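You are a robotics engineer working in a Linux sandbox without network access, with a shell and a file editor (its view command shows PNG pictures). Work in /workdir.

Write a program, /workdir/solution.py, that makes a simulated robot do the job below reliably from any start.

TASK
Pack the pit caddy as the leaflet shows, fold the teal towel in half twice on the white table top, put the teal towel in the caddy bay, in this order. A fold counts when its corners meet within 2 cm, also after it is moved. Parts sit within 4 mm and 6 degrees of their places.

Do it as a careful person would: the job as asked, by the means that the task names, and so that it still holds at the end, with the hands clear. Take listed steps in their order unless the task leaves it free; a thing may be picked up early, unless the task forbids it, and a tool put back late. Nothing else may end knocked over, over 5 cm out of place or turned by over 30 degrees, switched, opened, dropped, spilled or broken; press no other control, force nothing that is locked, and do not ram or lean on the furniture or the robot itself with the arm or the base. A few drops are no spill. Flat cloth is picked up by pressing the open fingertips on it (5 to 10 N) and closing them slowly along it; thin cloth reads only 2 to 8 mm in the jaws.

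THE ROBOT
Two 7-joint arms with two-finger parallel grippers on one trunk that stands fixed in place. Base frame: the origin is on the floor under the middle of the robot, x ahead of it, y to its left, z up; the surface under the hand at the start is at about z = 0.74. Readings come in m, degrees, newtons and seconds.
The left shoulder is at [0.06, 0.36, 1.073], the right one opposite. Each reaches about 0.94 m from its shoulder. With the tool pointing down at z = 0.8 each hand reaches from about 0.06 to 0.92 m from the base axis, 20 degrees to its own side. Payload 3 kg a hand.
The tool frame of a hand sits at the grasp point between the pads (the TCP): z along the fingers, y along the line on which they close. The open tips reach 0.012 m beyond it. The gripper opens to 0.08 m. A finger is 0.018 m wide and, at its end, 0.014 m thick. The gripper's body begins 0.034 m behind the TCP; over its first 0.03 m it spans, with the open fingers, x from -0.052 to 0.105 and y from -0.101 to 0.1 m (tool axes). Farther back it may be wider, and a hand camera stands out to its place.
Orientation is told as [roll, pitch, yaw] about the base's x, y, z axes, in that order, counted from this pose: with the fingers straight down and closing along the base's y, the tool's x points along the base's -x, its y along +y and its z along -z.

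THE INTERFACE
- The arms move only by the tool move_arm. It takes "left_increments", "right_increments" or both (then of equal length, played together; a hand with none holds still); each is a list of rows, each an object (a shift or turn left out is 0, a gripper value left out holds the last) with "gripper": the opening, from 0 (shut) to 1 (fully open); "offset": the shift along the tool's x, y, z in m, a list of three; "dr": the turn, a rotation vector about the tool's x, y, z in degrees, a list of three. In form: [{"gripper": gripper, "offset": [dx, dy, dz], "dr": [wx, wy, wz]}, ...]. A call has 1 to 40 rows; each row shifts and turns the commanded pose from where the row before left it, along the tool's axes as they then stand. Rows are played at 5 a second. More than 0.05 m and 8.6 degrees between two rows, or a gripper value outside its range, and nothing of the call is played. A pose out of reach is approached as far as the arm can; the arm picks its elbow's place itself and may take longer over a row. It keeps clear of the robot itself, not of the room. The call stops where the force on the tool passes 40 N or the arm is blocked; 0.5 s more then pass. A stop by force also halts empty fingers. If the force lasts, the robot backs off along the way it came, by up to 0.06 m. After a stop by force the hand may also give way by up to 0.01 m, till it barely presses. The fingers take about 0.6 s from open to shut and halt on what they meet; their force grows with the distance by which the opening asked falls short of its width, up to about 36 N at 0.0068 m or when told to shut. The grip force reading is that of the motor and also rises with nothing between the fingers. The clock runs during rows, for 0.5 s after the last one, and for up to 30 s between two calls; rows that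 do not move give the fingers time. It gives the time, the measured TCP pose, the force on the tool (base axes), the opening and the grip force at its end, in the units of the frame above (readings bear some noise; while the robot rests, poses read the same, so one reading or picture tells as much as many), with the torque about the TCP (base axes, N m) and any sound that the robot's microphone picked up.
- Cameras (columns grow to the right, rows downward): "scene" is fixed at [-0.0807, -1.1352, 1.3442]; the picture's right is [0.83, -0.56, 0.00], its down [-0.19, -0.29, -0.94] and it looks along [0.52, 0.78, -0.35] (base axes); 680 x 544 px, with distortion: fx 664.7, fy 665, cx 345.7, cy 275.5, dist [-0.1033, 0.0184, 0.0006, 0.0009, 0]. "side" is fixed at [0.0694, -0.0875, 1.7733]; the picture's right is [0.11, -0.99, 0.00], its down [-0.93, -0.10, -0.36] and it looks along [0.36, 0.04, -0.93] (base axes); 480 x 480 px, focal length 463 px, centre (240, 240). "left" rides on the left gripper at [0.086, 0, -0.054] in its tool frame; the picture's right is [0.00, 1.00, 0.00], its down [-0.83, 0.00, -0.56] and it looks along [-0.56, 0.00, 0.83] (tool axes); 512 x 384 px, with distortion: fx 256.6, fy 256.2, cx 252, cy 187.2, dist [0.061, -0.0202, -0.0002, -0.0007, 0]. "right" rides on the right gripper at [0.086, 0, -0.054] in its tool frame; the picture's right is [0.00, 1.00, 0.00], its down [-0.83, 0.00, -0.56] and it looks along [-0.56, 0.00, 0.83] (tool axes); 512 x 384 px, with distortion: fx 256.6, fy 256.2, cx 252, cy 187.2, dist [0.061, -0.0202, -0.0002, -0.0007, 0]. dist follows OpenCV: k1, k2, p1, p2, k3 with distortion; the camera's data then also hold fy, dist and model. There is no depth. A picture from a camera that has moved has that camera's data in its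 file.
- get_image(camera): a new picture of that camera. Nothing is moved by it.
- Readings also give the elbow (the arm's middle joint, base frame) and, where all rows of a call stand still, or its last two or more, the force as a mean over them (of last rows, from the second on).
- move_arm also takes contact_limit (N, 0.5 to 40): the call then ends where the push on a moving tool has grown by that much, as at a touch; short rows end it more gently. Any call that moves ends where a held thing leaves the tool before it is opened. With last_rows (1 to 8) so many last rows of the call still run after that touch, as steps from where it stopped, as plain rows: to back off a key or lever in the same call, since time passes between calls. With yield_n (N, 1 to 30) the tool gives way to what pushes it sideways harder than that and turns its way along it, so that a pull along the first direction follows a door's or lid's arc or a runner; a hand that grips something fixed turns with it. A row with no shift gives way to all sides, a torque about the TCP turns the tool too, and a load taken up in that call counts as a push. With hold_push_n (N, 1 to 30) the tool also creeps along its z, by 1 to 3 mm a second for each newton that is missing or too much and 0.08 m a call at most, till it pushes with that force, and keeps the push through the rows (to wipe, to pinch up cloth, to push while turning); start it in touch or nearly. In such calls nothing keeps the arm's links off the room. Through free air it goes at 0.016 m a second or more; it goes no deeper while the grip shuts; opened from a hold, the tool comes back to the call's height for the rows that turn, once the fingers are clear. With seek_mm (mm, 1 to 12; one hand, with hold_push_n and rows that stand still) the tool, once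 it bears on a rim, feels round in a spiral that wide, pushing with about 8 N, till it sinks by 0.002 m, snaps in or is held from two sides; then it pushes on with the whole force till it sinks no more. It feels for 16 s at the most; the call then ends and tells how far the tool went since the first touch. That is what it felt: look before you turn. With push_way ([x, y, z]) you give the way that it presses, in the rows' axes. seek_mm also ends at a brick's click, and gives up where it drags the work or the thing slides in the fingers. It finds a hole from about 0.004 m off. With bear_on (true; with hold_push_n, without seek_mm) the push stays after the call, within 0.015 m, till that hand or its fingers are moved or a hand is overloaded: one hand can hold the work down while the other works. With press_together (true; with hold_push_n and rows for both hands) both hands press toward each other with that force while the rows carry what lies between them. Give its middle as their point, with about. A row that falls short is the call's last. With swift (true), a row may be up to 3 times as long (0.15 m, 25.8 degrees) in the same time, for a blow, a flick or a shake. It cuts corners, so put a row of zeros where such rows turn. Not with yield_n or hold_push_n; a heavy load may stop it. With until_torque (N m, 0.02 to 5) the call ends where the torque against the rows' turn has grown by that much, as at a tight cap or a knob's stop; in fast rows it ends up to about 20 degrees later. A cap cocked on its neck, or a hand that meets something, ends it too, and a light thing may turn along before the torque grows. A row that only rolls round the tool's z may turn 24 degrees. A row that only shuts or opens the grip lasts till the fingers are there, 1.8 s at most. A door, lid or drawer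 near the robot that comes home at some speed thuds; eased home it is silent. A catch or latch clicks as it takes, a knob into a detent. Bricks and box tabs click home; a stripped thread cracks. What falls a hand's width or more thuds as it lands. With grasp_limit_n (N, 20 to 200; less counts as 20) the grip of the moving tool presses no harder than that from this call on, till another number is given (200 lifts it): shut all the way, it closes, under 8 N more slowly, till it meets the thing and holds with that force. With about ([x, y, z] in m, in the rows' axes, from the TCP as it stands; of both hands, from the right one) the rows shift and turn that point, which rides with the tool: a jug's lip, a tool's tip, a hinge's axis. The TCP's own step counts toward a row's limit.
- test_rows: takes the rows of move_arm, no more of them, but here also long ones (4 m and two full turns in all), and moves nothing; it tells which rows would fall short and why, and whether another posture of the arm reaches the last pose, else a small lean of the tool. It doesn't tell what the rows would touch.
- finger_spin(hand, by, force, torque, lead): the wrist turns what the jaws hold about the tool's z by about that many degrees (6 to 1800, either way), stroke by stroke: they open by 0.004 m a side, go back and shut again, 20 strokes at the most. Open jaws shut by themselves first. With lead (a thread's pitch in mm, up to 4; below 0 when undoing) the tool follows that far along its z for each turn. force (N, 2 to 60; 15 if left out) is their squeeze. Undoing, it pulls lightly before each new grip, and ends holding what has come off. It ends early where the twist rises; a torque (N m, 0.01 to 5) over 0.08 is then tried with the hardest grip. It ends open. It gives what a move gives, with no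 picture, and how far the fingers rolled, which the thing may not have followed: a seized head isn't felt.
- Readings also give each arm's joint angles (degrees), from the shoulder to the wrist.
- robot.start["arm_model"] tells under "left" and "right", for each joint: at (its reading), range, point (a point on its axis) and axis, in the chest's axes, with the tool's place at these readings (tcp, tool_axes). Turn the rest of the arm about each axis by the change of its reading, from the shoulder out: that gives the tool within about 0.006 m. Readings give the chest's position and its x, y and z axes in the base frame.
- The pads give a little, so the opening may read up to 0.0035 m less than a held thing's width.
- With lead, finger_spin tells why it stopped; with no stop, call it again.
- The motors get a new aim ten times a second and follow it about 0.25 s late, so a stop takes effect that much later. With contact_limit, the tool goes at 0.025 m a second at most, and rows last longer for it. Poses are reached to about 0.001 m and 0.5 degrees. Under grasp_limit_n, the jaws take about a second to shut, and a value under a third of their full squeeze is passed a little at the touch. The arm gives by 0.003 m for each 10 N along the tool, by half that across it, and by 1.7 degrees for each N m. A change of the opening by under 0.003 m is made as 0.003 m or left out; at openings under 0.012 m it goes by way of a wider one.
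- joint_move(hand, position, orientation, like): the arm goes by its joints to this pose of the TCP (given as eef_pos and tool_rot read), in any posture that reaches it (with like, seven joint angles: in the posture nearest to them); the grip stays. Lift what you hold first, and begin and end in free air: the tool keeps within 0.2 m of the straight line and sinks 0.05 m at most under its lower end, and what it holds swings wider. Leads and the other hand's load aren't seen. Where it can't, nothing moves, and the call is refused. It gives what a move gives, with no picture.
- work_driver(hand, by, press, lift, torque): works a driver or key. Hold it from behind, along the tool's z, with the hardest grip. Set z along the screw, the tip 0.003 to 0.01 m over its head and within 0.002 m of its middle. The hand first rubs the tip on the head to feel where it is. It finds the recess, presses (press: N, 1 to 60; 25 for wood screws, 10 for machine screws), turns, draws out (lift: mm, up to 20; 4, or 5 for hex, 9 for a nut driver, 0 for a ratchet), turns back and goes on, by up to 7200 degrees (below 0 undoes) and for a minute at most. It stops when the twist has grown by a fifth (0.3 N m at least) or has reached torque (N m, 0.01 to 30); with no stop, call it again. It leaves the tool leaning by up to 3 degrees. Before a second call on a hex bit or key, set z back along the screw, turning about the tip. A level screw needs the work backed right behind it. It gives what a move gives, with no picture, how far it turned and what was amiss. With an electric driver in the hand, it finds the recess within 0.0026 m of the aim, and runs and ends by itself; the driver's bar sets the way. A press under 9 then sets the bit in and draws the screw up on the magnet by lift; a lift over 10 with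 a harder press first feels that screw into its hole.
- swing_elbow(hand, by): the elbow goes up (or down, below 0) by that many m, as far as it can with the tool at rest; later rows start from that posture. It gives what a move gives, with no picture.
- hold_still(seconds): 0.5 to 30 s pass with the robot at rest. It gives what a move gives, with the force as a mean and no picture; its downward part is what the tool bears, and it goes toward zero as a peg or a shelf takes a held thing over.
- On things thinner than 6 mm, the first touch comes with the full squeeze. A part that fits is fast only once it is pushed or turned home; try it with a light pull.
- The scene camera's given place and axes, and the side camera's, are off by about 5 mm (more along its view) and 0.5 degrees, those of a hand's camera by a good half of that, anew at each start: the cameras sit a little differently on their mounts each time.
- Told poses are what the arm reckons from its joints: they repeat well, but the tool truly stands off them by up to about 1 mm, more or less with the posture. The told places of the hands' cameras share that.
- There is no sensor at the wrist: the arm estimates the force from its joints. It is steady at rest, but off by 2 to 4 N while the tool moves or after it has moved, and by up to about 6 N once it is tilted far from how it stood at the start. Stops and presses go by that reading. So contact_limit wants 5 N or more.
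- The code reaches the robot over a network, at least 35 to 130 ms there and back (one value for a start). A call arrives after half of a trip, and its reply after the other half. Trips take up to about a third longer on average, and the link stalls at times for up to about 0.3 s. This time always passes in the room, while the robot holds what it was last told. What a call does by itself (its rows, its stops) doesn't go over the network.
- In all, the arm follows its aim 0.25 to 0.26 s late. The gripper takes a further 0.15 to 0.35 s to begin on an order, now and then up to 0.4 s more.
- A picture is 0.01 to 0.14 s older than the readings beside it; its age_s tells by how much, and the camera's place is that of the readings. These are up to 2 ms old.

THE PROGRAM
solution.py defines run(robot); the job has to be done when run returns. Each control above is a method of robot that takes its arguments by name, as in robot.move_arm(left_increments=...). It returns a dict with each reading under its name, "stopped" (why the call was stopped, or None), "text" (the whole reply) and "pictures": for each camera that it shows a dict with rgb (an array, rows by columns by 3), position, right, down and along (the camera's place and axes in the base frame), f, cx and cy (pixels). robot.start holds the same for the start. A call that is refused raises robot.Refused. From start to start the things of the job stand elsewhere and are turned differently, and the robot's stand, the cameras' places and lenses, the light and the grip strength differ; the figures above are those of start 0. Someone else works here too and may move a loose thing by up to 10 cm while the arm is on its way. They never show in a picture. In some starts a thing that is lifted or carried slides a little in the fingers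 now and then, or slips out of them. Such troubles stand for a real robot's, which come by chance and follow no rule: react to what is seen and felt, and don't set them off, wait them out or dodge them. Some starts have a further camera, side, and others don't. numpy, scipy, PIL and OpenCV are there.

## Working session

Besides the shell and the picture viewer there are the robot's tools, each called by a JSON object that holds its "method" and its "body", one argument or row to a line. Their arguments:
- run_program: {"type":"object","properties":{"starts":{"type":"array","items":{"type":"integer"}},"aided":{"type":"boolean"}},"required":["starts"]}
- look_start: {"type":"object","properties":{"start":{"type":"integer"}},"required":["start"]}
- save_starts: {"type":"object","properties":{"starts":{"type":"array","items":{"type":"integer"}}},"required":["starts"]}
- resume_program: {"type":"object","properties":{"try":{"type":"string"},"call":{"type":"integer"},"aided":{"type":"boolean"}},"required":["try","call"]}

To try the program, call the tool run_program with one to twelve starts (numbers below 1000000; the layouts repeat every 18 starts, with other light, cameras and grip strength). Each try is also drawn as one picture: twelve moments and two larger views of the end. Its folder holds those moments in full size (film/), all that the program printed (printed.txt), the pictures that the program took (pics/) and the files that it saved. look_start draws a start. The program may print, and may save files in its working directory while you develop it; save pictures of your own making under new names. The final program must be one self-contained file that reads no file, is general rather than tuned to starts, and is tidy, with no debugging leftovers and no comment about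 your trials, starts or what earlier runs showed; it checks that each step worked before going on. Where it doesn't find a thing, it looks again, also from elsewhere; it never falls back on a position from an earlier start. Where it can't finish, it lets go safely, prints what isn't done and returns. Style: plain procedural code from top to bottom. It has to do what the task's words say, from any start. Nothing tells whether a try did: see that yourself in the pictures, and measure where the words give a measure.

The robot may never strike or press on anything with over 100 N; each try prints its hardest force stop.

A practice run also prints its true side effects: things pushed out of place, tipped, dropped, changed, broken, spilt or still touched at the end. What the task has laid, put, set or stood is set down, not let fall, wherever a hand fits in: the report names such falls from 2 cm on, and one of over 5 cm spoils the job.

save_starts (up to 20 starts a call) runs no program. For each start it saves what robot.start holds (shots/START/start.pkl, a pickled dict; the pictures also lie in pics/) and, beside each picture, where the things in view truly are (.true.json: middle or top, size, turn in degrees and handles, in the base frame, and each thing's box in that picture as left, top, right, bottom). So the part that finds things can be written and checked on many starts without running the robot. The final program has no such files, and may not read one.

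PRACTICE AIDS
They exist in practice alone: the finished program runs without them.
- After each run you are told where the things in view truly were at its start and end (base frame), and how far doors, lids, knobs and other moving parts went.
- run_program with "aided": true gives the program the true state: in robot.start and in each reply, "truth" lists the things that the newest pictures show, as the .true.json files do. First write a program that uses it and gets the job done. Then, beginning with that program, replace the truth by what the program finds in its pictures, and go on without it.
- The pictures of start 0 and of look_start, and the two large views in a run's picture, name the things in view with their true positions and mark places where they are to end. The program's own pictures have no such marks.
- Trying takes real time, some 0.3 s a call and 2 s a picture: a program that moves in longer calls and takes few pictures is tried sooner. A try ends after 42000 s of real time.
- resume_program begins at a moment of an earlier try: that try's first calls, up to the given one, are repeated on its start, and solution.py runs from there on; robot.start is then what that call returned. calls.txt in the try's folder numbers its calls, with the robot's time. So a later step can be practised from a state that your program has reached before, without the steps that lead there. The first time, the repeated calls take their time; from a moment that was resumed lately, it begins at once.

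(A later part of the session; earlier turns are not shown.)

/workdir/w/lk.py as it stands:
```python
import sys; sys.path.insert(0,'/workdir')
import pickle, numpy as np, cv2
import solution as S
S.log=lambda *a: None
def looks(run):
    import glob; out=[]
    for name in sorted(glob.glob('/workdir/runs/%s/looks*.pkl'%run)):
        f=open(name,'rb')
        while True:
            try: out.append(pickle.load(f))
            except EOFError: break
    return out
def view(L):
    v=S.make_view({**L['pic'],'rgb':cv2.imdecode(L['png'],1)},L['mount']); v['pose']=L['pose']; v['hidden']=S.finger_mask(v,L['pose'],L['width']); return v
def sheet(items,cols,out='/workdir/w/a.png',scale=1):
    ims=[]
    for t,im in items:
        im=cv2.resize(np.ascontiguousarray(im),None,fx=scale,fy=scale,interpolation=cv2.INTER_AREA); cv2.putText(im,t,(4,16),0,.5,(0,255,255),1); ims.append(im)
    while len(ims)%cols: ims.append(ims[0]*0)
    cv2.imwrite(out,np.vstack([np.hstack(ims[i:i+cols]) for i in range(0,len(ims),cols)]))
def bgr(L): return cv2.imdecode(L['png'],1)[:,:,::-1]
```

```bash
cd /workdir; cat src/g_pack.py; grep -v -E "SWING|in_reach|set_jaws|   move None" runs/097_start61/log.txt | awk '$1>135 && $1<215' | cut -c1-200 | head -48
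```

```text
# ---------------------------------------------------------------- packing the caddy

# Where a part is held, counted from its foot: standing, and when it has fallen over.
GRIP_HEIGHTS = {"wheel": (0.021, 0.0125), "pack": (0.082, 0.072), "bottle": (0.0705, 0.044)}
# The hand's pitch for packing. A wheel is held aslant, so that the post passes beside the hand.
PACKING_PITCHES = {"wheel": (38,), "pack": (0, 20), "bottle": (0, 20)}
SHIFTING_PITCHES, RIGHTING_PITCHES = (0, -20, 20), (42, 55, -20, -33)
GRIP_FORCE, GRIP_ROOM, RELEASE_ROOM = 25, 0.018, 0.006


def grip_at(pose, part):
    """The part as seen from the tool frame at this pose, with its width between the fingers."""
    axes = tool_axes(pose).T @ part["axes"]
    width = {"wheel": 2 * WHEEL_RADIUS, "pack": PACK_SIZE[np.abs(axes[1]).argmax()],
             "bottle": 0.0176 if stands(part) else 0.028}[part["kind"]]
    return {"width": width, **part, "foot": (part["foot"] - pose[:3]) @ tool_axes(pose), "axes": axes}


def span_of(grip):
    """How wide the part is between the open fingers, which is more than its width if it lies askew."""
    points = part_cloud(grip)
    between = (np.abs(points[:, 0]) < 0.012) & (np.abs(points[:, 2]) < 0.011)
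    return max(grip["width"], 2 * np.abs(points[between, 1]).max(initial=0) - 0.001)


def in_hand(hand, grip):
    pose = state["pose"][hand]
    return {**grip, "foot": pose[:3] + tool_axes(pose) @ grip["foot"], "axes": tool_axes(pose) @ grip["axes"]}


def holding_pose(hand, grip, goal):
    """The pose at which the held part is at the goal."""
    axes = goal["axes"] @ grip["axes"].T
    pose = pose_from(goal["foot"] - axes @ grip["foot"], axes)
    pose[5] = wrist_yaw(hand, pose, pose[5])[0]
    return pose


def rating(hand, pose, opening, room, cloud):
    """How good a pose is for the hand, if it comes down on it with room to spare; None if it won't do."""
    load = effort({hand: np.array([pose, raised(pose, 0.12)])})
    if load >= 1:
        return None
    gap = room * 0.7
    for by in (0, 0.02, 0.05):
        gap = min(gap, clearance(raised(pose, by), opening + room, cloud) + by / 50)
        if gap < room / 5:
            return None
    return gap - 0.006 * load - 2e-5 * abs(pose[5]) - 1e-4 * abs(pose[4])


def near_to(part, cloud):
    return cloud[np.linalg.norm(cloud - part["foot"], axis=1) < 0.33]


def grasps_for(hand, part, pitches, cloud):
    """Poses in which a hand can take the part, the best first."""
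    axis = part["axes"][:, 2]
    place = part["foot"] + axis * GRIP_HEIGHTS[part["kind"]][not stands(part)]
    place[2] = max(place[2], state["table"] + 0.018)
    first = heading(part["axes"][:, 0] if stands(part) else axis)
    any_yaw = pitches == SHIFTING_PITCHES or (stands(part) and part["kind"] != "pack")
    cloud, rated = near_to(part, cloud), []
    for yaw, pitch in lattice(first + np.arange(0, 360, 10 if any_yaw else 180), pitches):
        pose = np.r_[place, 0, pitch, wrist_yaw(hand, place, yaw)[0]]
        grip = grip_at(pose, part)
        opening = span_of(grip)
        value = rating(hand, pose, opening, GRIP_ROOM, cloud) if opening + GRIP_ROOM < 0.08 else None
        if value is not None:
            rated.append((value - opening + grip["width"], pose))
    return [pose for _, pose in sorted(rated, key=lambda pair: -pair[0])]


def puts_for(hand, grip, goals, cloud):
    """The goals to which the hand can bring the held part, each with the hand's pose there, the best first."""
    rated = []
    for goal in goals:
        pose = holding_pose(hand, grip, goal)
        if abs(pose[3]) < 5 and abs(pose[4]) < 72:
            value = rating(hand, pose, grip["width"], RELEASE_ROOM, near_to(goal, cloud))
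            if value is not None:
                rated.append((value - goal["cost"], goal, pose))
    return [(goal, pose) for _, goal, pose in sorted(rated, key=lambda entry: -entry[0])]


def carry_height(start, end, cloud):
    """A height at which the hand and its part pass over everything between two poses."""
    lowest = POST_TOP + 0.015 + max(start[2], end[2] if abs(start[4] - end[4]) > 5 else 0) - state["table"]
    for height in np.arange(lowest, SAFE_HEIGHT, 0.03):
        if all(clearance(at_height(pose, height), 0.08, cloud) > 0.015 for pose in segment(start, end, 12)):
            return height
    return SAFE_HEIGHT


def plan_transfer(robot, hand, part, goals, pitches):
    """How a hand can bring the part to one of the goals: its grasp, that goal and the height between; or None."""
    cloud = obstacles([part])
    grasps, tests = grasps_for(hand, part, pitches, cloud), 0
    while grasps and goals and tests < 16:
        grasp = grasps[0]
        grasps = [other for other in grasps if np.abs(other - grasp).max() > 12]
        tests += 1
        if not in_reach(robot, {hand: [at_height(grasp, 0.2), grasp]}):
            continue
        for goal, put in puts_for(hand, grip_at(grasp, part), goals, cloud)[:7:2]:
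            height = carry_height(grasp, put, cloud)
            above = at_height(grasp, height)
            tests += 1
            if in_reach(robot, {hand: [above, grasp, above, at_height(put, height), put]}):
                return grasp, goal, height
    return None


def nothing_moved(view):
    """Whether the loose parts that show in this view are still where they were found."""
    for part in state["parts"]:
        distance = np.linalg.norm(middle_of(part) - view["at"])
        nearer = [part_cloud(other) for other in state["parts"]
                  if np.linalg.norm(middle_of(other) - view["at"]) < distance - 1e-6]
        if distance < 0.35 and part_likeness([covered(view, nearer + packed_clouds())], part,
                                             in_view=0.12, unseen=1.0) < 0.25:
            return False
    return True


def holds(hand, grip):
    return abs(state["width"][hand] + 0.001 - grip["width"]) < 0.004


def let_go(robot, hand, height):
    """Opens the fingers a little and draws the hand straight up to this height."""
    set_jaws(robot, hand, state["width"][hand] + RELEASE_ROOM + 0.001)
    go(robot, hand, raised(state["aim"][hand], 0.025), step=0.01)
    go(robot, hand, at_height(state["aim"][hand], height))


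def pick_up(robot, hand, part, grasp, height):
    """Takes the part and lifts it; returns how it sits in the hand, or None."""
    grip = grip_at(grasp, part)
    if hop(robot, {hand: at_height(grasp, max(height, 0.2))}, opening=span_of(grip) + GRIP_ROOM):
        return None
    for over in (max(0.04, state["table"] + 0.095 - grasp[2]), 0.0):
        view = look(robot, hand)
        part, share = refit([view], part)
        if share < 0.3 or part_likeness([view], part) < 0.35 or (over and not nothing_moved(view)):
            return None
        grasp = holding_pose(hand, grip, part)
        trust_readings(hand)
        pace = {"step": 0.02} if over else {"step": 0.003, "contact_limit": 8}
        if go(robot, hand, raised(grasp, over), **pace):
            return None
    width = set_jaws(robot, hand, 0, grasp_limit_n=GRIP_FORCE) + 0.001
    if not grip["width"] - 0.004 < width < span_of(grip) + 0.004:
        let_go(robot, hand, height)
        return None
    grip = grip_at(state["pose"][hand], {**part, "width": width})
    grip["foot"][1] = 0.0
    seen, share = refit([look(robot, hand)], in_hand(hand, grip), (0.002, 0.0002, 0, 0, 0, 0), turn(grasp[5]))
    if share > 0.5:
        grip = grip_at(state["pose"][hand], seen)
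    if go(robot, hand, raised(grasp, 0.03), step=0.015) is None:
        go(robot, hand, at_height(grasp, height))
    return grip


def check_grip(view, hand, grip):
    """How the part sits in the hand now that it may have slid; None if it is gone."""
    if not holds(hand, grip):
        return None
    frame = turn(state["pose"][hand][5])
    seen, share = refit([view], in_hand(hand, grip), (0.0003, 0, 0.004, 0, 0, 0), frame, (12, 6, 3, 2))
    turned, better = refit([view], seen, (0.004, 0, 0.004, 0, 8, 0), frame, (16, 10, 6, 3, 2))
    if better > max(share + 0.15, 0.5):
        seen, share = turned, better
    return grip_at(state["pose"][hand], seen) if share > 0.4 else grip


def carry(robot, hand, grip, goal, height):
    """Brings the held part over the goal; False if it is lost or the arm doesn't get there."""
    for _ in range(3):
        if not holds(hand, grip):
            return False
        if go(robot, hand, at_height(state["aim"][hand], height),
              at_height(holding_pose(hand, grip, goal), height)) is None:
            return True
    return False


def set_down(robot, hand, grip, goal, height):
    """Carries the held part to a free place on the table, or as far as the arm gets, and leaves it there."""
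    arrived = carry(robot, hand, grip, goal, height)
    grip = check_grip(look(robot, hand), hand, grip)
    if grip is not None:
        put = holding_pose(hand, grip, goal)
        if arrived:
            go(robot, hand, raised(put, 0.02), step=0.02)
        go(robot, hand, at_height(state["aim"][hand], put[2] - state["table"] - 0.004), contact_limit=6)
        let_go(robot, hand, height)


def seat_goal(seat, spin, lift):
    """The part in its seat, turned about its axis and released a little over its rest."""
    part = seated(seat)
    return {**part, "foot": part["foot"] + UP * lift, "axes": turn(spin) @ part["axes"],
            "spin": spin, "lift": lift, "cost": 0.3 * lift}


def insert(robot, grip, seat, goal, height):
    """Lowers the left hand's part into its seat. Returns whether it went in, and the grip if it is still held."""
    clear = seat["rim"] - seat["rest"] - goal["lift"]
    for nudge in ((0, 0), (0, 0), (1, 0), (-1, 0), (0, 1), (0, -1)):
        if not carry(robot, "left", grip, goal, height):
            break
        for close in (False, True):
            view = look(robot, "left")
            grip = check_grip(view, "left", grip)
            if grip is None:
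                return False, None
            if not follow_caddy(covered(view, [part_cloud(in_hand("left", grip))]), search=not close) and not close:
                return False, grip
            goal = seat_goal(seat, goal["spin"], goal["lift"])
            put = holding_pose("left", grip, goal) + np.r_[0.0015 * np.array(nudge), 0, 0, 0, 0]
            trust_readings("left")
            if np.linalg.norm(put[:2] - state["aim"]["left"][:2]) > 0.004:
                go(robot, "left", np.r_[put[:2], state["aim"]["left"][2], put[3:]])
            go(robot, "left", raised(put, clear + (0.004 if close else 0.012)), step=0.02)
        for push in (6, 10):
            go(robot, "left", raised(put, 0 if goal["lift"] else -0.002), contact_limit=push)
            if state["pose"]["left"][2] < put[2] + 0.003 and holds("left", grip):
                return True, grip
    return False, grip if holds("left", grip) else None


def free_places(part, count=6):
    """Points on the bare table, near the caddy and far from other things, where there is room for the part."""
    cells = table_cells(0.03)
    cells = cells[cells[:, 2] == state["table"]]
    round_about = cells[:, None] + np.vstack([arc(0.07, 0, count=8), np.zeros(3)])
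    white = np.nan_to_num([sample(layer(view, "white"), project(view, round_about)) for view in state["views"]])
    cells = cells[white.max(axis=0).min(axis=1) > 0.5]
    room = cKDTree(obstacles([part])[:, :2]).query(cells[:, :2])[0]
    merit = np.minimum(room, 0.13) - 0.15 * np.linalg.norm(cells - in_caddy([0.03, -0.25]), axis=1)
    merit[room < (0.045 if stands(part) else 0.065)] = -np.inf
    places = []
    while len(places) < count and np.isfinite(merit).any():
        places.append(cells[merit.argmax()])
        merit[np.linalg.norm(cells - places[-1], axis=1) < 0.05] = -np.inf
    return places


def transfer(robot, part, goals, pitches):
    """Has one of the hands bring the part to one of the goals on the table; False if neither can."""
    for hand in HANDS:
        if goals and grasps_for(hand, part, pitches, obstacles([part])):
            hop(robot, {OTHER[hand]: rest_pose(OTHER[hand])})
            plan = plan_transfer(robot, hand, part, goals, pitches)
            if plan:
                grip = pick_up(robot, hand, part, plan[0], plan[2])
                if grip is not None:
                    set_down(robot, hand, grip, *plan[1:])
                return True
    return False


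def shift(robot, part, least):
    """Stands the part where it can be taken for packing, or lays it where it can be stood up.

    A standing part goes at least so far. A wheel is laid flat by setting it on its rim, nearly level.
    """
    kind, cloud, places = part["kind"], obstacles([part]), free_places(part)

    def goals_for(axes, height):
        return [{**resting_at(part, place, turn(yaw) @ axes, height), "cost": 0.0005 * rank}
                for rank, place in enumerate(places) for yaw in range(0, 360, 30)]

    standing = goals_for(np.eye(3), HEIGHTS[kind] / 2)
    if kind == "pack":
        standing = [goal for goal in standing if grasps_for("left", goal, PACKING_PITCHES[kind], cloud)]
    else:
        standing = [goal for first in range(0, len(standing), 12) for goal in standing[first:first + 12]
                    * bool(grasps_for("left", standing[first], PACKING_PITCHES[kind], cloud))]
    if stands(part):
        return transfer(robot, part, [goal for goal in standing if length(goal["foot"] - part["foot"]) >= least],
                        SHIFTING_PITCHES)
    if kind == "wheel":
        standing = goals_for(turn(0, 25), 0.024) + goals_for(turn(0, 155), 0.024)
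    if transfer(robot, part, standing, RIGHTING_PITCHES):
        return True
    level = CADDY_FLOOR * (np.abs(caddy_spots(middle_of(part))) < CADDY_HALF).all()
    lying = [goal for goal in goals_for(part["axes"], middle_of(part)[2] - state["table"] - level)
             if any(puts_for("left", grip_at(grasp, goal), standing[:24], cloud)
                    for grasp in grasps_for("left", goal, RIGHTING_PITCHES, cloud))]
    return transfer(robot, part, lying, SHIFTING_PITCHES)


def make_room(robot, parts):
    """Shifts one of these parts, which can't be packed from where they are, or else a part next to one."""
    def distance(other):
        return min(length(other["foot"] - part["foot"]) for part in parts)

    for part in sorted(state["parts"], key=distance):
        least = 0.06 if distance(part) else 0.02 * (part["kind"] != "pack")
        if distance(part) < 0.17 and shift(robot, part, least):
            return


def fill_seat(robot, seat):
    """One attempt at bringing a fitting part into the seat."""
    unwind(robot)
    survey(robot)
    hop(robot, {"right": rest_pose("right")})
    kind = seat["kind"]
    fitting = [part for part in state["parts"] if (part["kind"], part["colour"]) == (kind, seat["colour"])]
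    goals = [seat_goal(seat, spin, lift) for spin in range(0, 360, 180 if kind == "pack" else 10)
             for lift in ((0.0, 0.004, 0.008, 0.012, 0.015) if kind == "wheel" else (0.0,))]
    for part in sorted(filter(stands, fitting), key=lambda part: np.linalg.norm(part["foot"][:2] - state["caddy"][:2])):
        plan = plan_transfer(robot, "left", part, goals, PACKING_PITCHES[kind])
        if plan:
            break
    else:
        if fitting:
            make_room(robot, fitting)
        return
    grasp, goal, height = plan
    grip = pick_up(robot, "left", part, grasp, height)
    if grip is None:
        return
    went_in, grip = insert(robot, grip, seat, goal, height)
    if went_in:
        let_go(robot, "left", 0.18)
        view = look(robot, "left")
        follow_caddy(covered(view, [part_cloud(seated(seat))]), search=False)
        seen, _ = refit([view], seated(seat), (0.002, 0.002, 0.002, 0, 0, 2))
        seat["filled"] = part_likeness([view], seen, above=0.01 if kind == "wheel" else 0.05) > 0.4
    elif grip is not None:
        set_down(robot, "left", grip, part, height)


def pack_caddy(robot):
    for seat in state["seats"]:
        for _ in range(10):
            fill_seat(robot, seat)
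            if seat["filled"]:
                break
        else:
            raise Unfinished(f"a {seat['colour']} {seat['kind']} could not be packed")
    state["parts"] = []
 137  182.4  refit_caddy [view137l] [0.4622 0.3332 0.3914] -> [[0.462  0.3334 0.2663], 0.9851] 
 137  182.4  likeness [view137l] <dark wheel [555.2 421.8 795. ] z[0. 0.] y90> 1
 137  182.4 fill_seat -> None cpu2.5
 137  182.4 > fill_seat  seat(dark wheel 0.079)
 140  186.1   refit_caddy [view140l] [0.462  0.3334 0.2663] -> [[0.4625 0.3321 0.1987], 0.9897] 
 142  190.1  survey  -> None 2 [<dark wheel [509.5  65.  740. ] z[0. 0.] y-0 s1.00>, <blue pack [632.8  32.5 740. ] z[0. 0.] y116 s0.75>, <blue pack [536.7  -4.3 740. ] z[0. 0.] y2 s0.68>, <purple bot
 143  193.7  plan_transfer -> None 
 143  193.7  > shift  <dark wheel [509.5  65.  740. ] z[0. 0.] y-0 s1.00> 0.02
 146  195.8   plan_transfer -> [[  0.5095   0.065    0.761    0.     -20.     -40.0338], <dark wheel [ 462.5 -159.4  740. ] z[0. 0.] y30 s1.00>, 0.154] 
 146  195.8   > pick_up  left <dark wheel [509.5  65.  740. ] z[0. 0.] y-0 s1.00> [  0.5095   0.065    0.761    0.     -20.     -40.0338] 0.154
 149  200.5    likeness [view149l] <dark wheel [508.8  66.4 740. ] z[0. 0.] y-0 s1.00> 1
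 149  200.5    nothing_moved -> True 
 151  203.2    likeness [view151l] <dark wheel [508.9  66.3 740. ] z[0. 0.] y-0 s1.00> 1
 156  211.6    STOP stopped in row 3 (left hand): the held thing left the tool; the commanded pose is now the measured one [] [l, [0.5083 0.066  0.8941], [-0.1  0.3 -1.4], 0.0477]
 156  212.8   pick_up -> <dark wheel [ 7.   0.3 19.9] z[-19.4   0.3] y138 s1.00> 
 156  212.8   > set_down  left <dark wheel [ 7.   0.3 19.9] z[-19.4   0.3] y138 s1.00> <dark wheel [ 462.5 -159.4  740. ] z[0. 0.] y30 s1.00> 0.154
 157  212.8    check_grip view157l left <dark wheel [ 7.   0.3 19.9] z[-19.4   0.3] y138 s1.00> -> None 
 157  212.8   set_down -> None 
 157  212.8  shift -> True 
 157  212.8 fill_seat -> None cpu2.1
 157  212.8 > fill_seat  seat(dark wheel 0.079)
 160  216.9   refit_caddy [view160l] [0.4625 0.3321 0.1987] -> [[0.4624 0.3325 0.2397], 0.9932] 
 166  231.4  survey  -> None 4 [<dark wheel [499.8  57.6 740. ] z[0. 0.] y-0 s1.00>, <blue pack [538.1  -0.9 740. ] z[0. 0.] y-1 s0.89>, <blue pack [633.8  36.2 740. ] z[0. 0.] y117 s0.83>, <purple bo
 167  233.2  plan_transfer -> None 
 167  233.2  > shift  <dark wheel [499.8  57.6 740. ] z[0. 0.] y-0 s1.00> 0.02
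 170  234.6   plan_transfer -> [[  0.4998   0.0576   0.761    0.     -20.     -40.0373], <dark wheel [ 462.4 -159.   740. ] z[0. 0.] y30 s1.00>, 0.154] 
 170  234.6   > pick_up  left <dark wheel [499.8  57.6 740. ] z[0. 0.] y-0 s1.00> [  0.4998   0.0576   0.761    0.     -20.     -40.0373] 0.154
 172  236.9    likeness [view172l] <dark wheel [499.7  58.4 740. ] z[0. 0.] y-0 s1.00> 1
 172  236.9    nothing_moved -> True 
 174  238.8    likeness [view174l] <dark wheel [499.5  58.6 740. ] z[0. 0.] y-0 s1.00> 1
 179  248.4   pick_up -> <dark wheel [ 7.8  0.2 19.1] z[-19.8  -0.1] y138 s1.00> 
 179  248.4   > set_down  left <dark wheel [ 7.8  0.2 19.1] z[-19.8  -0.1] y138 s1.00> <dark wheel [ 462.4 -159.   740. ] z[0. 0.] y30 s1.00> 0.154
 181  251.1    check_grip view181l left <dark wheel [ 7.8  0.2 19.1] z[-19.8  -0.1] y138 s1.00> -> <dark wheel [ 7.9  0.2 19. ] z[-19.8  -0.1] y138 s1.00> 
 183  253.8    STOP stopped in row 1 (left hand): touch; the commanded pose now lies on the row's line, as far along as the tool got [] [l, [ 0.4641 -0.1601  0.7605], [-0.9 -0.4  0.6], 0.0568]
 186  259.4   set_down -> None 
 186  259.4  shift -> True 
 186  259.4 fill_seat -> None cpu8.9
 186  259.4 > fill_seat  seat(dark wheel 0.079)
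 189  264.2   refit_caddy [view189l] [0.4624 0.3325 0.2397] -> [[0.4626 0.3324 0.2374], 0.9899] 
 189  264.2  survey  -> None 1 [<dark wheel [ 463.3 -161.1  740. ] z[0. 0.] y-0 s0.95>, <blue pack [632.9  32.8 740. ] z[0. 0.] y116 s0.75>, <blue pack [536.9  -7.1 740. ] z[0. 0.] y-2 s0.62>, <purple
 192  267.5  plan_transfer -> [[   0.4633   -0.1611    0.761     0.       38.     -150.0352], <dark wheel [556.2 420.8 819. ] z[0. 0.] y150>, 0.154] 
 192  267.5  > pick_up  left <dark wheel [ 463.3 -161.1  740. ] z[0. 0.] y-0 s0.95> [   0.4633   -0.1611    0.761     0.       38.     -150.0352] 0.154
 196  274.2   likeness [view196l] <dark wheel [ 463.5 -160.5  740. ] z[0. 0.] y-0 s0.95> 1
 196  274.2   nothing_moved -> True 
 198  276.2   likeness [view198l] <dark wheel [ 463.5 -160.7  740. ] z[0. 0.] y-0 s0.95> 1
 203  285.5  pick_up -> <dark wheel [-13.5   0.2  17.4] z[35.2 -0.4] y36 s0.95> 
 203  285.5  > insert  <dark wheel [-13.5   0.2  17.4] z[35.2 -0.4] y36 s0.95> seat(dark wheel 0.079) <dark wheel [556.2 420.8 819. ] z[0. 0.] y150> 0.154
 207  291.8   check_grip view207l left <dark wheel [-13.5   0.2  17.4] z[35.2 -0.4] y36 s0.95> -> <dark wheel [-13.8   0.2  16.8] z[35.2 -0.4] y36 s0.95> 
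```

```bash
cd /workdir; grep -v -E "SWING|in_reach|set_jaws|   move None|refit_caddy" runs/097_start61/log.txt | awk '$1>245 && $1<312' | cut -c1-190 | head -30; grep -h -E "STOP|survey" runs/096_start47/log.txt | cut -c1-330 | tail -14 | head -8; cd w; cat > t45.py <<'EOF'
from lk import *
it=[]
for run,ns in (('097_start61',(316,323)),('096_start47',None)):
    Ls=looks(run)
    for L in (Ls[-4:] if ns is None else [L for L in Ls if L['n'] in ns]): it.append((run+' %d %s'%(L['n'],L['by']),bgr(L)))
sheet(it,3)
EOF
python3 t45.py
```

```text
 246  354.2   likeness [view246l] <blue pack [536.7  -3.8 740. ] z[0. 0.] y-1 s0.62> 0.9192
 251  361.6  pick_up -> <blue pack [-0.3  0.2 81.2] z[ 0.1 -0.2] y-180 s0.62> 
 251  361.6  > insert  <blue pack [-0.3  0.2 81.2] z[ 0.1 -0.2] y-180 s0.62> seat(blue pack 0.004) <blue pack [556.4 317.8 744. ] z[0. 0.] y-90> 0.215
 254  365.3   check_grip view254l left <blue pack [-0.3  0.2 81.2] z[ 0.1 -0.2] y-180 s0.62> -> <blue pack [-0.4  0.2 81.9] z[ 0.1 -0.2] y-180 s0.62> 
 256  367.1   check_grip view256l left <blue pack [-0.4  0.2 81.9] z[ 0.1 -0.2] y-180 s0.62> -> <blue pack [-0.8  0.2 82.1] z[ 0.1 -0.2] y-180 s0.62> 
 258  368.2   STOP stopped in row 1 (left hand): touch; the commanded pose now lies on the row's line, as far along as the tool got [] [l, [0.5557 0.3178 0.8252], [-0.8 -0.9  0.9], 0.0469]
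 258  370.7  insert -> [True, <blue pack [-0.8  0.2 82.1] z[ 0.1 -0.2] y-180 s0.62>] 
 262  374.3  likeness [view262l] <blue pack [556.1 318.7 744.6] z[0. 0.] y90> 0.9996
 262  374.3 fill_seat -> None cpu5.5
 262  374.3 > fill_seat  seat(blue pack 0.004)
 267  383.2  survey  -> None 2 [<blue pack [656.1  56.  763.5] z[53.5 20.5] y111 s0.70>, <purple bottle [360.2 159.2 740. ] z[0. 0.] y-0 s0.63>, <green bottle [318.7 -52.6 740. ] z[0. 0.] y0
 268  388.1  > shift  <blue pack [656.1  56.  763.5] z[53.5 20.5] y111 s0.70> 0
 271  391.2   plan_transfer -> [[  0.7233   0.0818   0.7635   0.     -20.      51.0068], <blue pack [514.9 108.2 763.5] z[ 44.5 -36.1] y51 s0.70>, 0.1565] 
 271  391.2   > pick_up  left <blue pack [656.1  56.  763.5] z[53.5 20.5] y111 s0.70> [  0.7233   0.0818   0.7635   0.     -20.      51.0068] 0.1565
 274  395.9    likeness [view274l] <blue pack [656.   56.2 763.5] z[53.3 21.1] y112 s0.70> 0.0887
 274  395.9   pick_up -> None 
 274  395.9  shift -> True cpu2.3
 274  395.9 fill_seat -> None cpu6.4
 274  395.9 > fill_seat  seat(blue pack 0.004)
 279  404.3  survey  -> None 2 [<blue pack [656.5  55.6 763.5] z[53.3 20.9] y111 s0.73>, <purple bottle [360.2 159.8 740. ] z[0. 0.] y-0 s0.66>, <green bottle [318.5 -51.8 740. ] z[0. 0.] y-
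 280  409.4  > shift  <blue pack [656.5  55.6 763.5] z[53.3 20.9] y111 s0.73> 0
 283  412.3   plan_transfer -> [[  0.7235   0.0819   0.7635   0.     -20.      51.3989], <blue pack [514.8 108.4 763.5] z[ 44.8 -35.7] y51 s0.73>, 0.1565] 
 283  412.3   > pick_up  left <blue pack [656.5  55.6 763.5] z[53.3 20.9] y111 s0.73> [  0.7235   0.0819   0.7635   0.     -20.      51.3989] 0.1565
 286  417.1    likeness [view286l] <blue pack [656.2  56.2 763.5] z[53.3 21. ] y112 s0.73> 0.1273
 286  417.1   pick_up -> None 
 286  417.1  shift -> True cpu2.2
 286  417.1 fill_seat -> None cpu6.3
 286  417.1 > fill_seat  seat(blue pack 0.004)
 291  426.3  survey  -> None 2 [<blue pack [656.4  56.  763.5] z[53.4 20.8] y111 s0.71>, <purple bottle [360.3 159.9 740. ] z[0. 0.] y0 s0.64>, <green bottle [318.8 -52.  740. ] z[0. 0.] y-0
 292  432.1  > shift  <blue pack [656.4  56.  763.5] z[53.4 20.8] y111 s0.71> 0
 198  280.6  survey  -> None 1 [<dark wheel [ 401.2 -248.   740. ] z[0. 0.] y-0 s0.93>, <blue pack [662.6  -2.5 740. ] z[0. 0.] y99 s0.77>, <blue pack [ 429.6 -100.6  740. ] z[0. 0.] y47 s0.55>, <purple bottle [458.7 -35.4 740. ] z[0. 0.] y-0 s0.69>, <green bottle [476.   23.4 740. ] z[0. 0.] y-0 s0.62>, <yellow bottle [ 505.6 -
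 220  310.7   STOP stopped in row 2 (left hand): touch; the commanded pose now lies on the row's line, as far along as the tool got [] [l, [0.5543 0.3666 0.8409], [ 0.9 -0.4  2. ], 0.0574]
 227  321.8  survey  -> None 1 [<blue pack [662.6  -2.7 740. ] z[0. 0.] y99 s0.76>, <blue pack [ 429.4 -100.8  740. ] z[0. 0.] y47 s0.60>, <purple bottle [458.7 -35.4 740. ] z[0. 0.] y0 s0.68>, <green bottle [475.6  23.9 740. ] z[0. 0.] y0 s0.56>, <yellow bottle [ 505.5 -114.6  740. ] z[0. 0.] y0 s0.73>, <red bottle [312.    8.7
 241  338.7   STOP stopped in row 6 (left hand): the held thing left the tool; the commanded pose is now the measured one [heard: thud] [l, [0.6031 0.1407 0.9547], [ 0.3 -1.4  0.5], 0]
 251  360.2  survey  -> None 4 [<blue pack [621.4 111.7 763.5] z[56.9  6.7] y97 s0.81>, <blue pack [ 429.3 -100.8  740. ] z[0. 0.] y47 s0.57>, <purple bottle [458.5 -35.8 740. ] z[0. 0.] y-0 s0.66>, <green bottle [475.2  22.7 740. ] z[0. 0.] y-0 s0.77>, <yellow bottle [ 505.3 -114.8  740. ] z[0. 0.] y-0 s0.74>, <red bottle [312.
 264  376.6   STOP stopped in row 1 (left hand): the held thing left the tool; the commanded pose is now the measured one [] [l, [ 0.427  -0.0997  0.8611], [-0.1  0.6 -0.7], 0]
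 271  390.4  survey  -> None 2 [<blue pack [621.1 111.8 763.5] z[56.9  6.5] y97 s0.84>, <blue pack [ 418.4 -103.5  752.5] z[-37.3 -43.5] y-131 s0.80>, <purple bottle [458.8 -35.6 740. ] z[0. 0.] y-0 s0.68>, <green bottle [475.8  23.4 740. ] z[0. 0.] y-0 s0.63>, <yellow bottle [ 505.4 -114.6  740. ] z[0. 0.] y0 s0.73>, <red bottl
 292  431.0  survey  -> None 2 [<blue pack [621.3 111.6 763.5] z[56.9  6.6] y97 s0.82>, <blue pack [ 419.1 -104.2  752.5] z[-37.7 -43.1] y-131 s0.82>, <purple bottle [458.8 -35.8 740. ] z[0. 0.] y-0 s0.71>, <green bottle [476.   22.8 740. ] z[0. 0.] y-0 s0.64>, <yellow bottle [ 505.4 -114.9  740. ] z[0. 0.] y-0 s0.72>, <red bott
```

View /workdir/w/a.png

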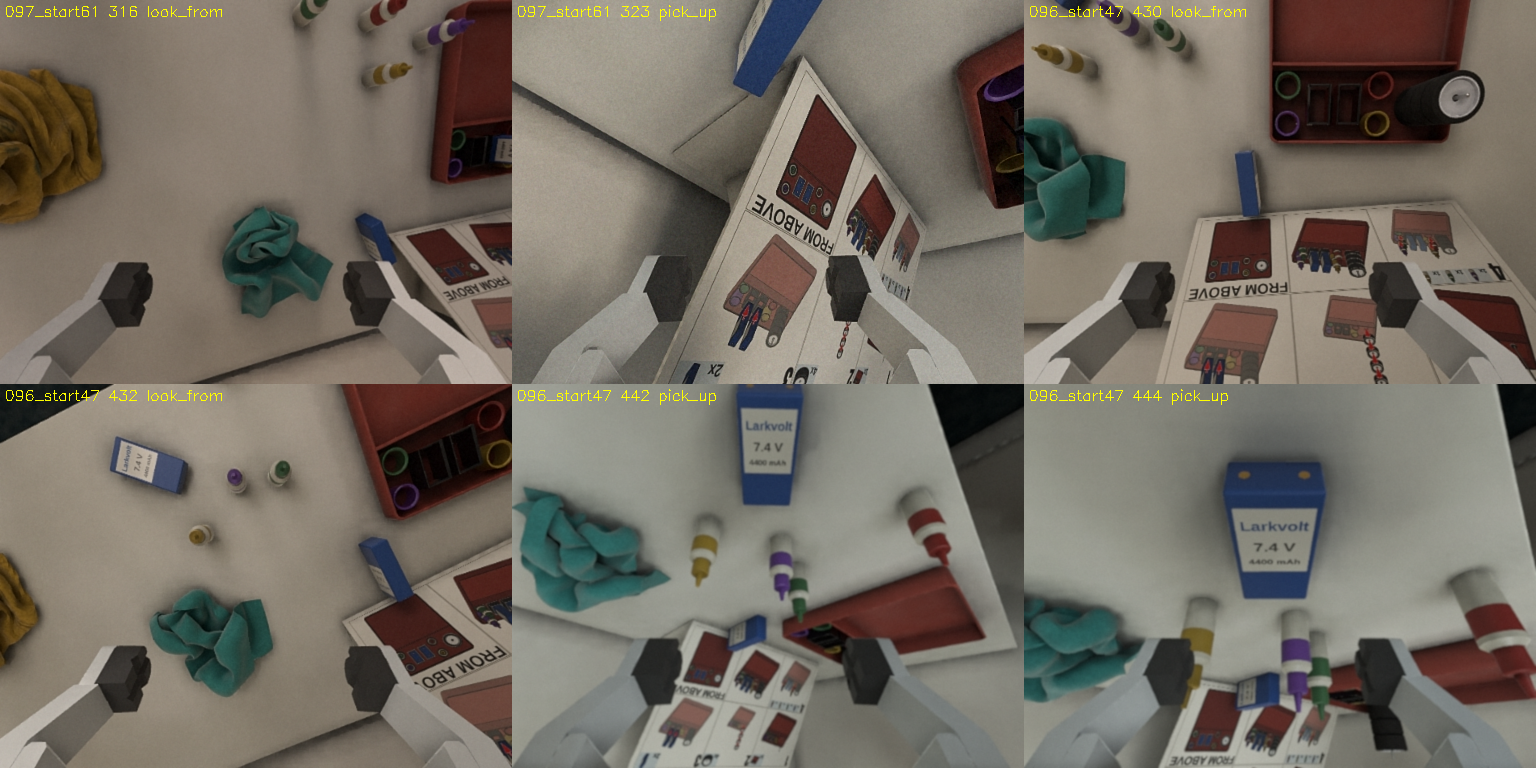

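```bash
cd /workdir; grep -v -E "SWING|in_reach|set_jaws|   move None|refit_caddy|survey|short:|nothing_moved -> True|fill_seat" runs/096_start47/log.txt | awk '$1>271' | cut -c1-165 | head -42; echo; grep -E "STOP|pick_up -> None|> shift|insert -> .False|> fill_seat" runs/097_start55/log.txt | grep -v touch | cut -c1-110 | awk '{k=$3" "$4" "$5" "$6" "$7; if(k!=p)print; p=k}' | head -40; cd w; python3 - <<'EOF'
from lk import *
p=None
for L in looks('097_start61'):
    for t in L['truth'] or []:
        if 'pack' in t['name'] and t['middle'][0]>.6 and t['middle'][1]<.2:
            m=np.round(t['middle'],3)
            if p is None or abs(m-p).max()>.002: print(L['n'],L['by'],m)
            p=m; last=L['n']
EOF
```

```text
 272  396.1  > shift  <blue pack [621.1 111.8 763.5] z[56.9  6.5] y97 s0.84> 0
 272  396.1  shift -> False cpu1.6
 272  396.1  > shift  <blue pack [ 418.4 -103.5  752.5] z[-37.3 -43.5] y-131 s0.80> 0
 274  399.6   plan_transfer -> None 
 277  401.4   plan_transfer -> [[  0.3716  -0.1581   0.758    0.     -20.      49.4321], <blue pack [ 431.2 -245.3  740. ] z[0. 0.] y150 s0.80>, 0.205] 
 277  401.4   > pick_up  right <blue pack [ 418.4 -103.5  752.5] z[-37.3 -43.5] y-131 s0.80> [  0.3716  -0.1581   0.758    0.     -20.      49.4321] 0.205
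 280  405.6    likeness [view280r] <blue pack [ 420.3 -103.8  752.5] z[-39.2 -41.8] y-133 s0.80> 0.992
 282  407.9    likeness [view282r] <blue pack [ 419.2 -103.6  752.5] z[-39.1 -41.9] y-133 s0.80> 1
 283  407.9    TEXT right hand out of reach, approached as far as the arm can: row 23 (row 23: joint 1, 6 at its end (1 is at the shoulder); short by 0.005 m and 0.0
 283  413.2   pick_up -> None 
 283  413.2  shift -> True 
 286  419.7  UNWIND unwind right [0.07, -0.3769, 1.399] [0.0679, -0.381, 1.399] [ -9. -12. -10. 128.  -8.  83. -16.] [ -4. -12. -14. 128.  -9.  83. -16.]
 293  436.8  > shift  <blue pack [621.3 111.6 763.5] z[56.9  6.6] y97 s0.82> 0
 293  436.8  shift -> False cpu1.8
 293  436.8  > shift  <blue pack [ 419.1 -104.2  752.5] z[-37.7 -43.1] y-131 s0.82> 0
 295  439.8   plan_transfer -> None 
 298  441.6   plan_transfer -> [[  0.3716  -0.1584   0.758    0.     -20.      48.7949], <blue pack [ 431.3 -245.3  740. ] z[0. 0.] y150 s0.82>, 0.205] 
 298  441.6   > pick_up  right <blue pack [ 419.1 -104.2  752.5] z[-37.7 -43.1] y-131 s0.82> [  0.3716  -0.1584   0.758    0.     -20.      48.7949] 0.205
 301  445.4    likeness [view301r] <blue pack [ 420.3 -103.6  752.5] z[-39.  -41.9] y-133 s0.82> 1
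 303  447.9    likeness [view303r] <blue pack [ 419.  -103.8  752.5] z[-39.1 -41.9] y-133 s0.82> 1
 304  447.9    TEXT right hand out of reach, approached as far as the arm can: row 24 (row 24: joint 1, 6 at its end (1 is at the shoulder); short by 0.004 m and 0.0
 304  453.4   pick_up -> None 
 304  453.4  shift -> True 
 307  459.2  UNWIND unwind right [0.0699, -0.3768, 1.399] [0.0679, -0.3811, 1.399] [ -8. -12. -11. 128.  -9.  83. -16.] [ -5. -13. -14. 128.  -9.  83. -15.]
 314  474.2  > shift  <blue pack [620.8 111.7 763.5] z[56.9  6.6] y97 s0.80> 0
 314  474.2  shift -> False cpu1.6
 314  474.2  > shift  <blue pack [ 418.9 -104.2  752.5] z[-37.6 -43.3] y-131 s0.79> 0
 316  477.1   plan_transfer -> None 
 319  478.1   plan_transfer -> [[  0.3717  -0.1585   0.758    0.     -20.      49.0412], <blue pack [ 431.4 -245.   740. ] z[0. 0.] y150 s0.79>, 0.205] 
 319  478.1   > pick_up  right <blue pack [ 418.9 -104.2  752.5] z[-37.6 -43.3] y-131 s0.79> [  0.3717  -0.1585   0.758    0.     -20.      49.0412] 0.205
 322  481.8    likeness [view322r] <blue pack [ 420.6 -103.4  752.5] z[-39.1 -41.9] y-133 s0.79> 1
 324  484.4    likeness [view324r] <blue pack [ 419.1 -103.5  752.5] z[-39.1 -41.9] y-133 s0.79> 1
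 325  484.4    TEXT right hand out of reach, approached as far as the arm can: row 24 (row 24: joint 1, 6 at its end (1 is at the shoulder); short by 0.005 m and 1.0
 325  489.9   pick_up -> None 
 325  489.9  shift -> True 
 328  495.7  UNWIND unwind right [0.0711, -0.3782, 1.399] [0.068, -0.381, 1.399] [ -8. -12. -11. 128.  -8.  83. -16.] [ -4. -12. -14. 128.  -9.  83. -15.]
 339  518.5  > shift  <blue pack [621.1 111.1 763.5] z[56.9  6.5] y97 s0.82> 0
 339  518.5  shift -> False cpu1.6
 339  518.5  > shift  <blue pack [ 419.  -104.6  752.5] z[-37.8 -43.1] y-131 s0.82> 0
 341  521.3   plan_transfer -> None 
 345  526.1   plan_transfer -> [[  0.3715  -0.1587   0.758    0.     -20.      48.7773], <blue pack [ 431.4 -245.6  740. ] z[0. 0.] y150 s0.82>, 0.205] 
 345  526.1   > pick_up  right <blue pack [ 419.  -104.6  752.5] z[-37.8 -43.1] y-131 s0.82> [  0.3715  -0.1587   0.758    0.     -20.      48.7773] 0.205

   9    8.1 > fill_seat  seat(dark wheel 0.004)
  67   81.6 > fill_seat  seat(dark wheel 0.029)
  78   99.8  > shift  <dark wheel [650.9 -24.6 740. ] z[0. 0.] y-0 s0.99> 0.02
 103  137.2 > fill_seat  seat(dark wheel 0.029)
 140  191.3 > fill_seat  seat(dark wheel 0.054)
 146  200.0  > shift  <dark wheel [519.2 -12.8 740. ] z[0. 0.] y-0 s0.96> 0.02
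 166  227.7 > fill_seat  seat(dark wheel 0.054)
 233  301.9  insert -> [False, <dark wheel [-5.2 -0.  15.6] z[30.6  0. ] y-45 s0.86>] cpu1.2
 247  322.1 > fill_seat  seat(dark wheel 0.054)
 329  418.4  insert -> [False, <dark wheel [-12.5  -0.   17.5] z[39.1 -0.1] y-49 s0.88>] cpu1.4
 343  437.1 > fill_seat  seat(dark wheel 0.054)
 413  516.0  insert -> [False, <dark wheel [-8.   0.  14.5] z[31.2  0.2] y-45 s0.88>] cpu1.3
 427  534.6 > fill_seat  seat(dark wheel 0.054)
 486  601.9 > fill_seat  seat(dark wheel 0.079)
 491  612.0  > shift  <dark wheel [ 467.4 -127.2  740. ] z[0. 0.] y-0 s0.84> 0.02
 510  637.5 > fill_seat  seat(dark wheel 0.079)
 527  664.7   STOP stopped in row 4 (left hand): the held thing left the tool; the commanded pose is now the m
 527  666.3  insert -> [False, None] 
 527  666.3 > fill_seat  seat(dark wheel 0.079)
 532  678.7  > shift  <dark wheel [ 480.1 -143.9  740. ] z[0. 0.] y-0 s0.84> 0.02
 551  703.6 > fill_seat  seat(dark wheel 0.079)
 615  773.5  insert -> [False, <dark wheel [-14.4  -0.   15.5] z[40.4  0.2] y-14 s0.82>] cpu1.2
 628  790.9 > fill_seat  seat(dark wheel 0.079)
 690  865.2 > fill_seat  seat(blue pack 0.004)
 759  952.4 > fill_seat  seat(purple bottle 0.004)
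 787  984.8 > fill_seat  seat(green bottle 0.004)
 813 1015.5 > fill_seat  seat(yellow bottle 0.004)
 842 1051.0 > fill_seat  seat(red bottle 0.004)
1422 2100.2   STOP stopped in row 7 (right hand): the held thing left the tool; the commanded pose is now the 
1598 2437.1   STOP stopped in row 11 (right hand): the held thing left the tool; the commanded pose is now theTraceback (most recent call last):
  File "<stdin>", line 5, in <module>
KeyError: 'middle'
```

```bash
cd /workdir; grep -v -E "SWING|in_reach|set_jaws|survey|short:|nothing_moved -> True|fill_seat" runs/097_start55/log.txt | awk '($1>172 && $1<215) || $1<10' | cut -c1-210 | sed 's/the commanded pose now lies on the row.s line, as far along as the tool got//' | head -44; cd w; python3 - <<'EOF'
from lk import *
p=None
for L in looks('097_start61'):
    for t in L['truth'] or []:
        k=[v for v in t.values() if isinstance(v,list) and len(v)==3][0]
        if 'pack' in t['name'] and k[0]>.6 and k[1]<.2:
            m=np.round(k,3)
            if p is None or abs(m-p).max()>.002: print(L['n'],L['by'],m, p is not None and last)
            p=m; last=L['n']
Ls=[L for L in looks('097_start55') if 175<L['n']<205]
for L in Ls:
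    for t in L['truth'] or []:
        k=[v for v in t.values() if isinstance(v,list) and len(v)==3][0]
        if t['name']=='pit caddy' or 'wheel' in t['name'] and k[2]>.8: print(L['n'],t['name'],np.round(k,4),t.get('turn'),end=' ')
    print(L['pose'].round(4))
sheet([('%d %s'%(L['n'],L['by']),bgr(L)) for L in Ls[:6]],3)
EOF
```

```text
   2    1.8 find_mount -> [[ 0.0002  0.0033 -0.005   0.      0.     -0.0878], 0.76] 
   4    1.8 find_mount -> [[-0.002   0.0009  0.0001  0.      0.      0.2013], 0.84] 
   5    1.8  refit_caddy [view3l, view5r] [0.459 0.172 0.   ] [8, 6, 4, 3, 2] -> [[ 0.4592  0.1771 -0.0254], 0.931] 
   5    1.8  refit_caddy [view3l, view5r] [  0.459   0.172 180.   ] [8, 6, 4, 3, 2] -> [[  0.4592   0.1782 180.1993], 0.47] 
   5    1.8 find_caddy -> [ 0.4592  0.1771 -0.0254] 
   9    8.1 find_leaflet -> [0.7182 0.1057 1.    ] 
 177  246.6   likeness [view177l] <dark wheel [ 481.3 -288.4  740. ] z[0. 0.] y-0 s0.86> 1
 177  246.6    likeness [view177l] <dark wheel [ 480.3 -291.9  740. ] z[0. 0.] y-0 s0.86> 0.4079
 177  246.6    likeness [view177l] <blue pack [ 630.1 -132.   740. ] z[0. 0.] y104 s0.55> 0.4375
 179  248.6   likeness [view179l] <dark wheel [ 481.  -287.6  740. ] z[0. 0.] y-0 s0.86> 1
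 180  248.6   move None [] [l, [ 0.4788 -0.2873  0.7603], [-0.7 -0.3  2.5], 0.076]
 184  258.9  pick_up -> <dark wheel [-11.2  -0.   17. ] z[35.1  0. ] y-47 s0.86> 
 184  258.9  > insert  <dark wheel [-11.2  -0.   17. ] z[35.1  0. ] y-47 s0.86> seat(dark wheel 0.054) <dark wheel [547.3 262.5 794. ] z[0. 0.] y-140> 0.154
 193  270.9   check_grip view193l left <dark wheel [-11.2  -0.   17. ] z[35.1  0. ] y-47 s0.86> -> <dark wheel [-9.5 -0.  16.6] z[35.1  0. ] y-47 s0.86> 
 193  270.9   refit_caddy [view193l] [0.4538 0.1739 0.346 ] -> [[0.4547 0.1749 0.2499], 0.9141] 
 195  271.9   check_grip view195l left <dark wheel [-9.5 -0.  16.6] z[35.1  0. ] y-47 s0.86> -> <dark wheel [-4.6 -0.  15.2] z[30.6  0. ] y-45 s0.86> 
 195  271.9   refit_caddy [view195l] [0.4547 0.1749 0.2499] -> [[0.4548 0.1748 0.2371], 0.9419] 
 197  273.0   STOP stopped in row 1 (left hand): touch;  [] [l, [0.5518 0.2627 0.8734], [-2.6 -1.   1. ], 0.0573]
 198  274.2   STOP stopped in row 1 (left hand): touch;  [] [l, [0.5517 0.2629 0.8731], [-1.7 -0.8  0.9], 0.0571]
 200  276.3   check_grip view200l left <dark wheel [-4.6 -0.  15.2] z[30.6  0. ] y-45 s0.86> -> <dark wheel [-5.4 -0.  15.9] z[30.6  0. ] y-45 s0.86> 
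 200  276.3   refit_caddy [view200l] [0.4548 0.1748 0.2371] -> [[0.4547 0.1748 0.243 ], 0.9121] 
 202  277.3   check_grip view202l left <dark wheel [-5.4 -0.  15.9] z[30.6  0. ] y-45 s0.86> -> <dark wheel [-5.5 -0.  15.4] z[30.6  0. ] y-45 s0.86> 
 202  277.3   refit_caddy [view202l] [0.4547 0.1748 0.243 ] -> [[0.4549 0.175  0.2378], 0.9325] 
 204  278.3   STOP stopped in row 1 (left hand): touch;  [] [l, [0.5518 0.2636 0.8731], [ 0.   0.3 -1.3], 0.0571]
 205  279.5   STOP stopped in row 1 (left hand): touch;  [] [l, [0.5523 0.2635 0.8729], [-0.8 -0.1 -1.3], 0.0571]
 207  281.5   check_grip view207l left <dark wheel [-5.5 -0.  15.4] z[30.6  0. ] y-45 s0.86> -> <dark wheel [-5.6 -0.  16. ] z[30.6  0. ] y-45 s0.86> 
 207  281.5   refit_caddy [view207l] [0.4549 0.175  0.2378] -> [[0.4552 0.1751 0.121 ], 0.9282] 
 209  282.6   check_grip view209l left <dark wheel [-5.6 -0.  16. ] z[30.6  0. ] y-45 s0.86> -> <dark wheel [-5.7 -0.  16.4] z[30.6  0. ] y-45 s0.86> 
 209  282.6   refit_caddy [view209l] [0.4552 0.1751 0.121 ] -> [[0.4553 0.1749 0.0945], 0.9308] 
 211  283.7   STOP stopped in row 1 (left hand): touch;  [] [l, [0.5538 0.2636 0.8739], [-0.1 -1.5 -0.9], 0.0571]
 212  284.9   STOP stopped in row 1 (left hand): touch;  [] [l, [0.5537 0.2634 0.8739], [ 0.1 -1.3 -0.2], 0.0571]
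 214  287.0   check_grip view214l left <dark wheel [-5.7 -0.  16.4] z[30.6  0. ] y-45 s0.86> -> <dark wheel [-5.4 -0.  15.9] z[30.6  0. ] y-45 s0.86> 
 214  287.0   refit_caddy [view214l] [0.4553 0.1749 0.0945] -> [[0.455  0.1749 0.1361], 0.918] 
3 first_looks [0.632 0.033 0.788] False
236 look_from [0.701 0.074 0.763] 231
[   0.4804   -0.2911    0.9407    0.       38.3    -220.    ]
[   0.4811   -0.2889    0.8353    0.1      37.9    -219.9   ]
[   0.4788   -0.2873    0.7603    0.       37.8    -219.9   ]
193 white dish wheel [0.547 0.261 0.885] None 193 pit caddy [0.455 0.176 0.799] None [ 0.5494  0.2605  0.8933  0.     37.9     0.3   ]
195 white dish wheel [0.548 0.265 0.881] None 195 pit caddy [0.455 0.176 0.799] None [ 0.5512  0.2646  0.8888  0.     37.9     0.8   ]
200 white dish wheel [0.551 0.263 0.886] None 200 pit caddy [0.455 0.176 0.799] None [ 0.5529  0.263   0.894   0.1    32.1     0.8   ]
202 white dish wheel [0.551 0.264 0.878] None 202 pit caddy [0.455 0.176 0.799] None [ 0.5522  0.2635  0.8858 -0.4    32.4    -0.    ]
```

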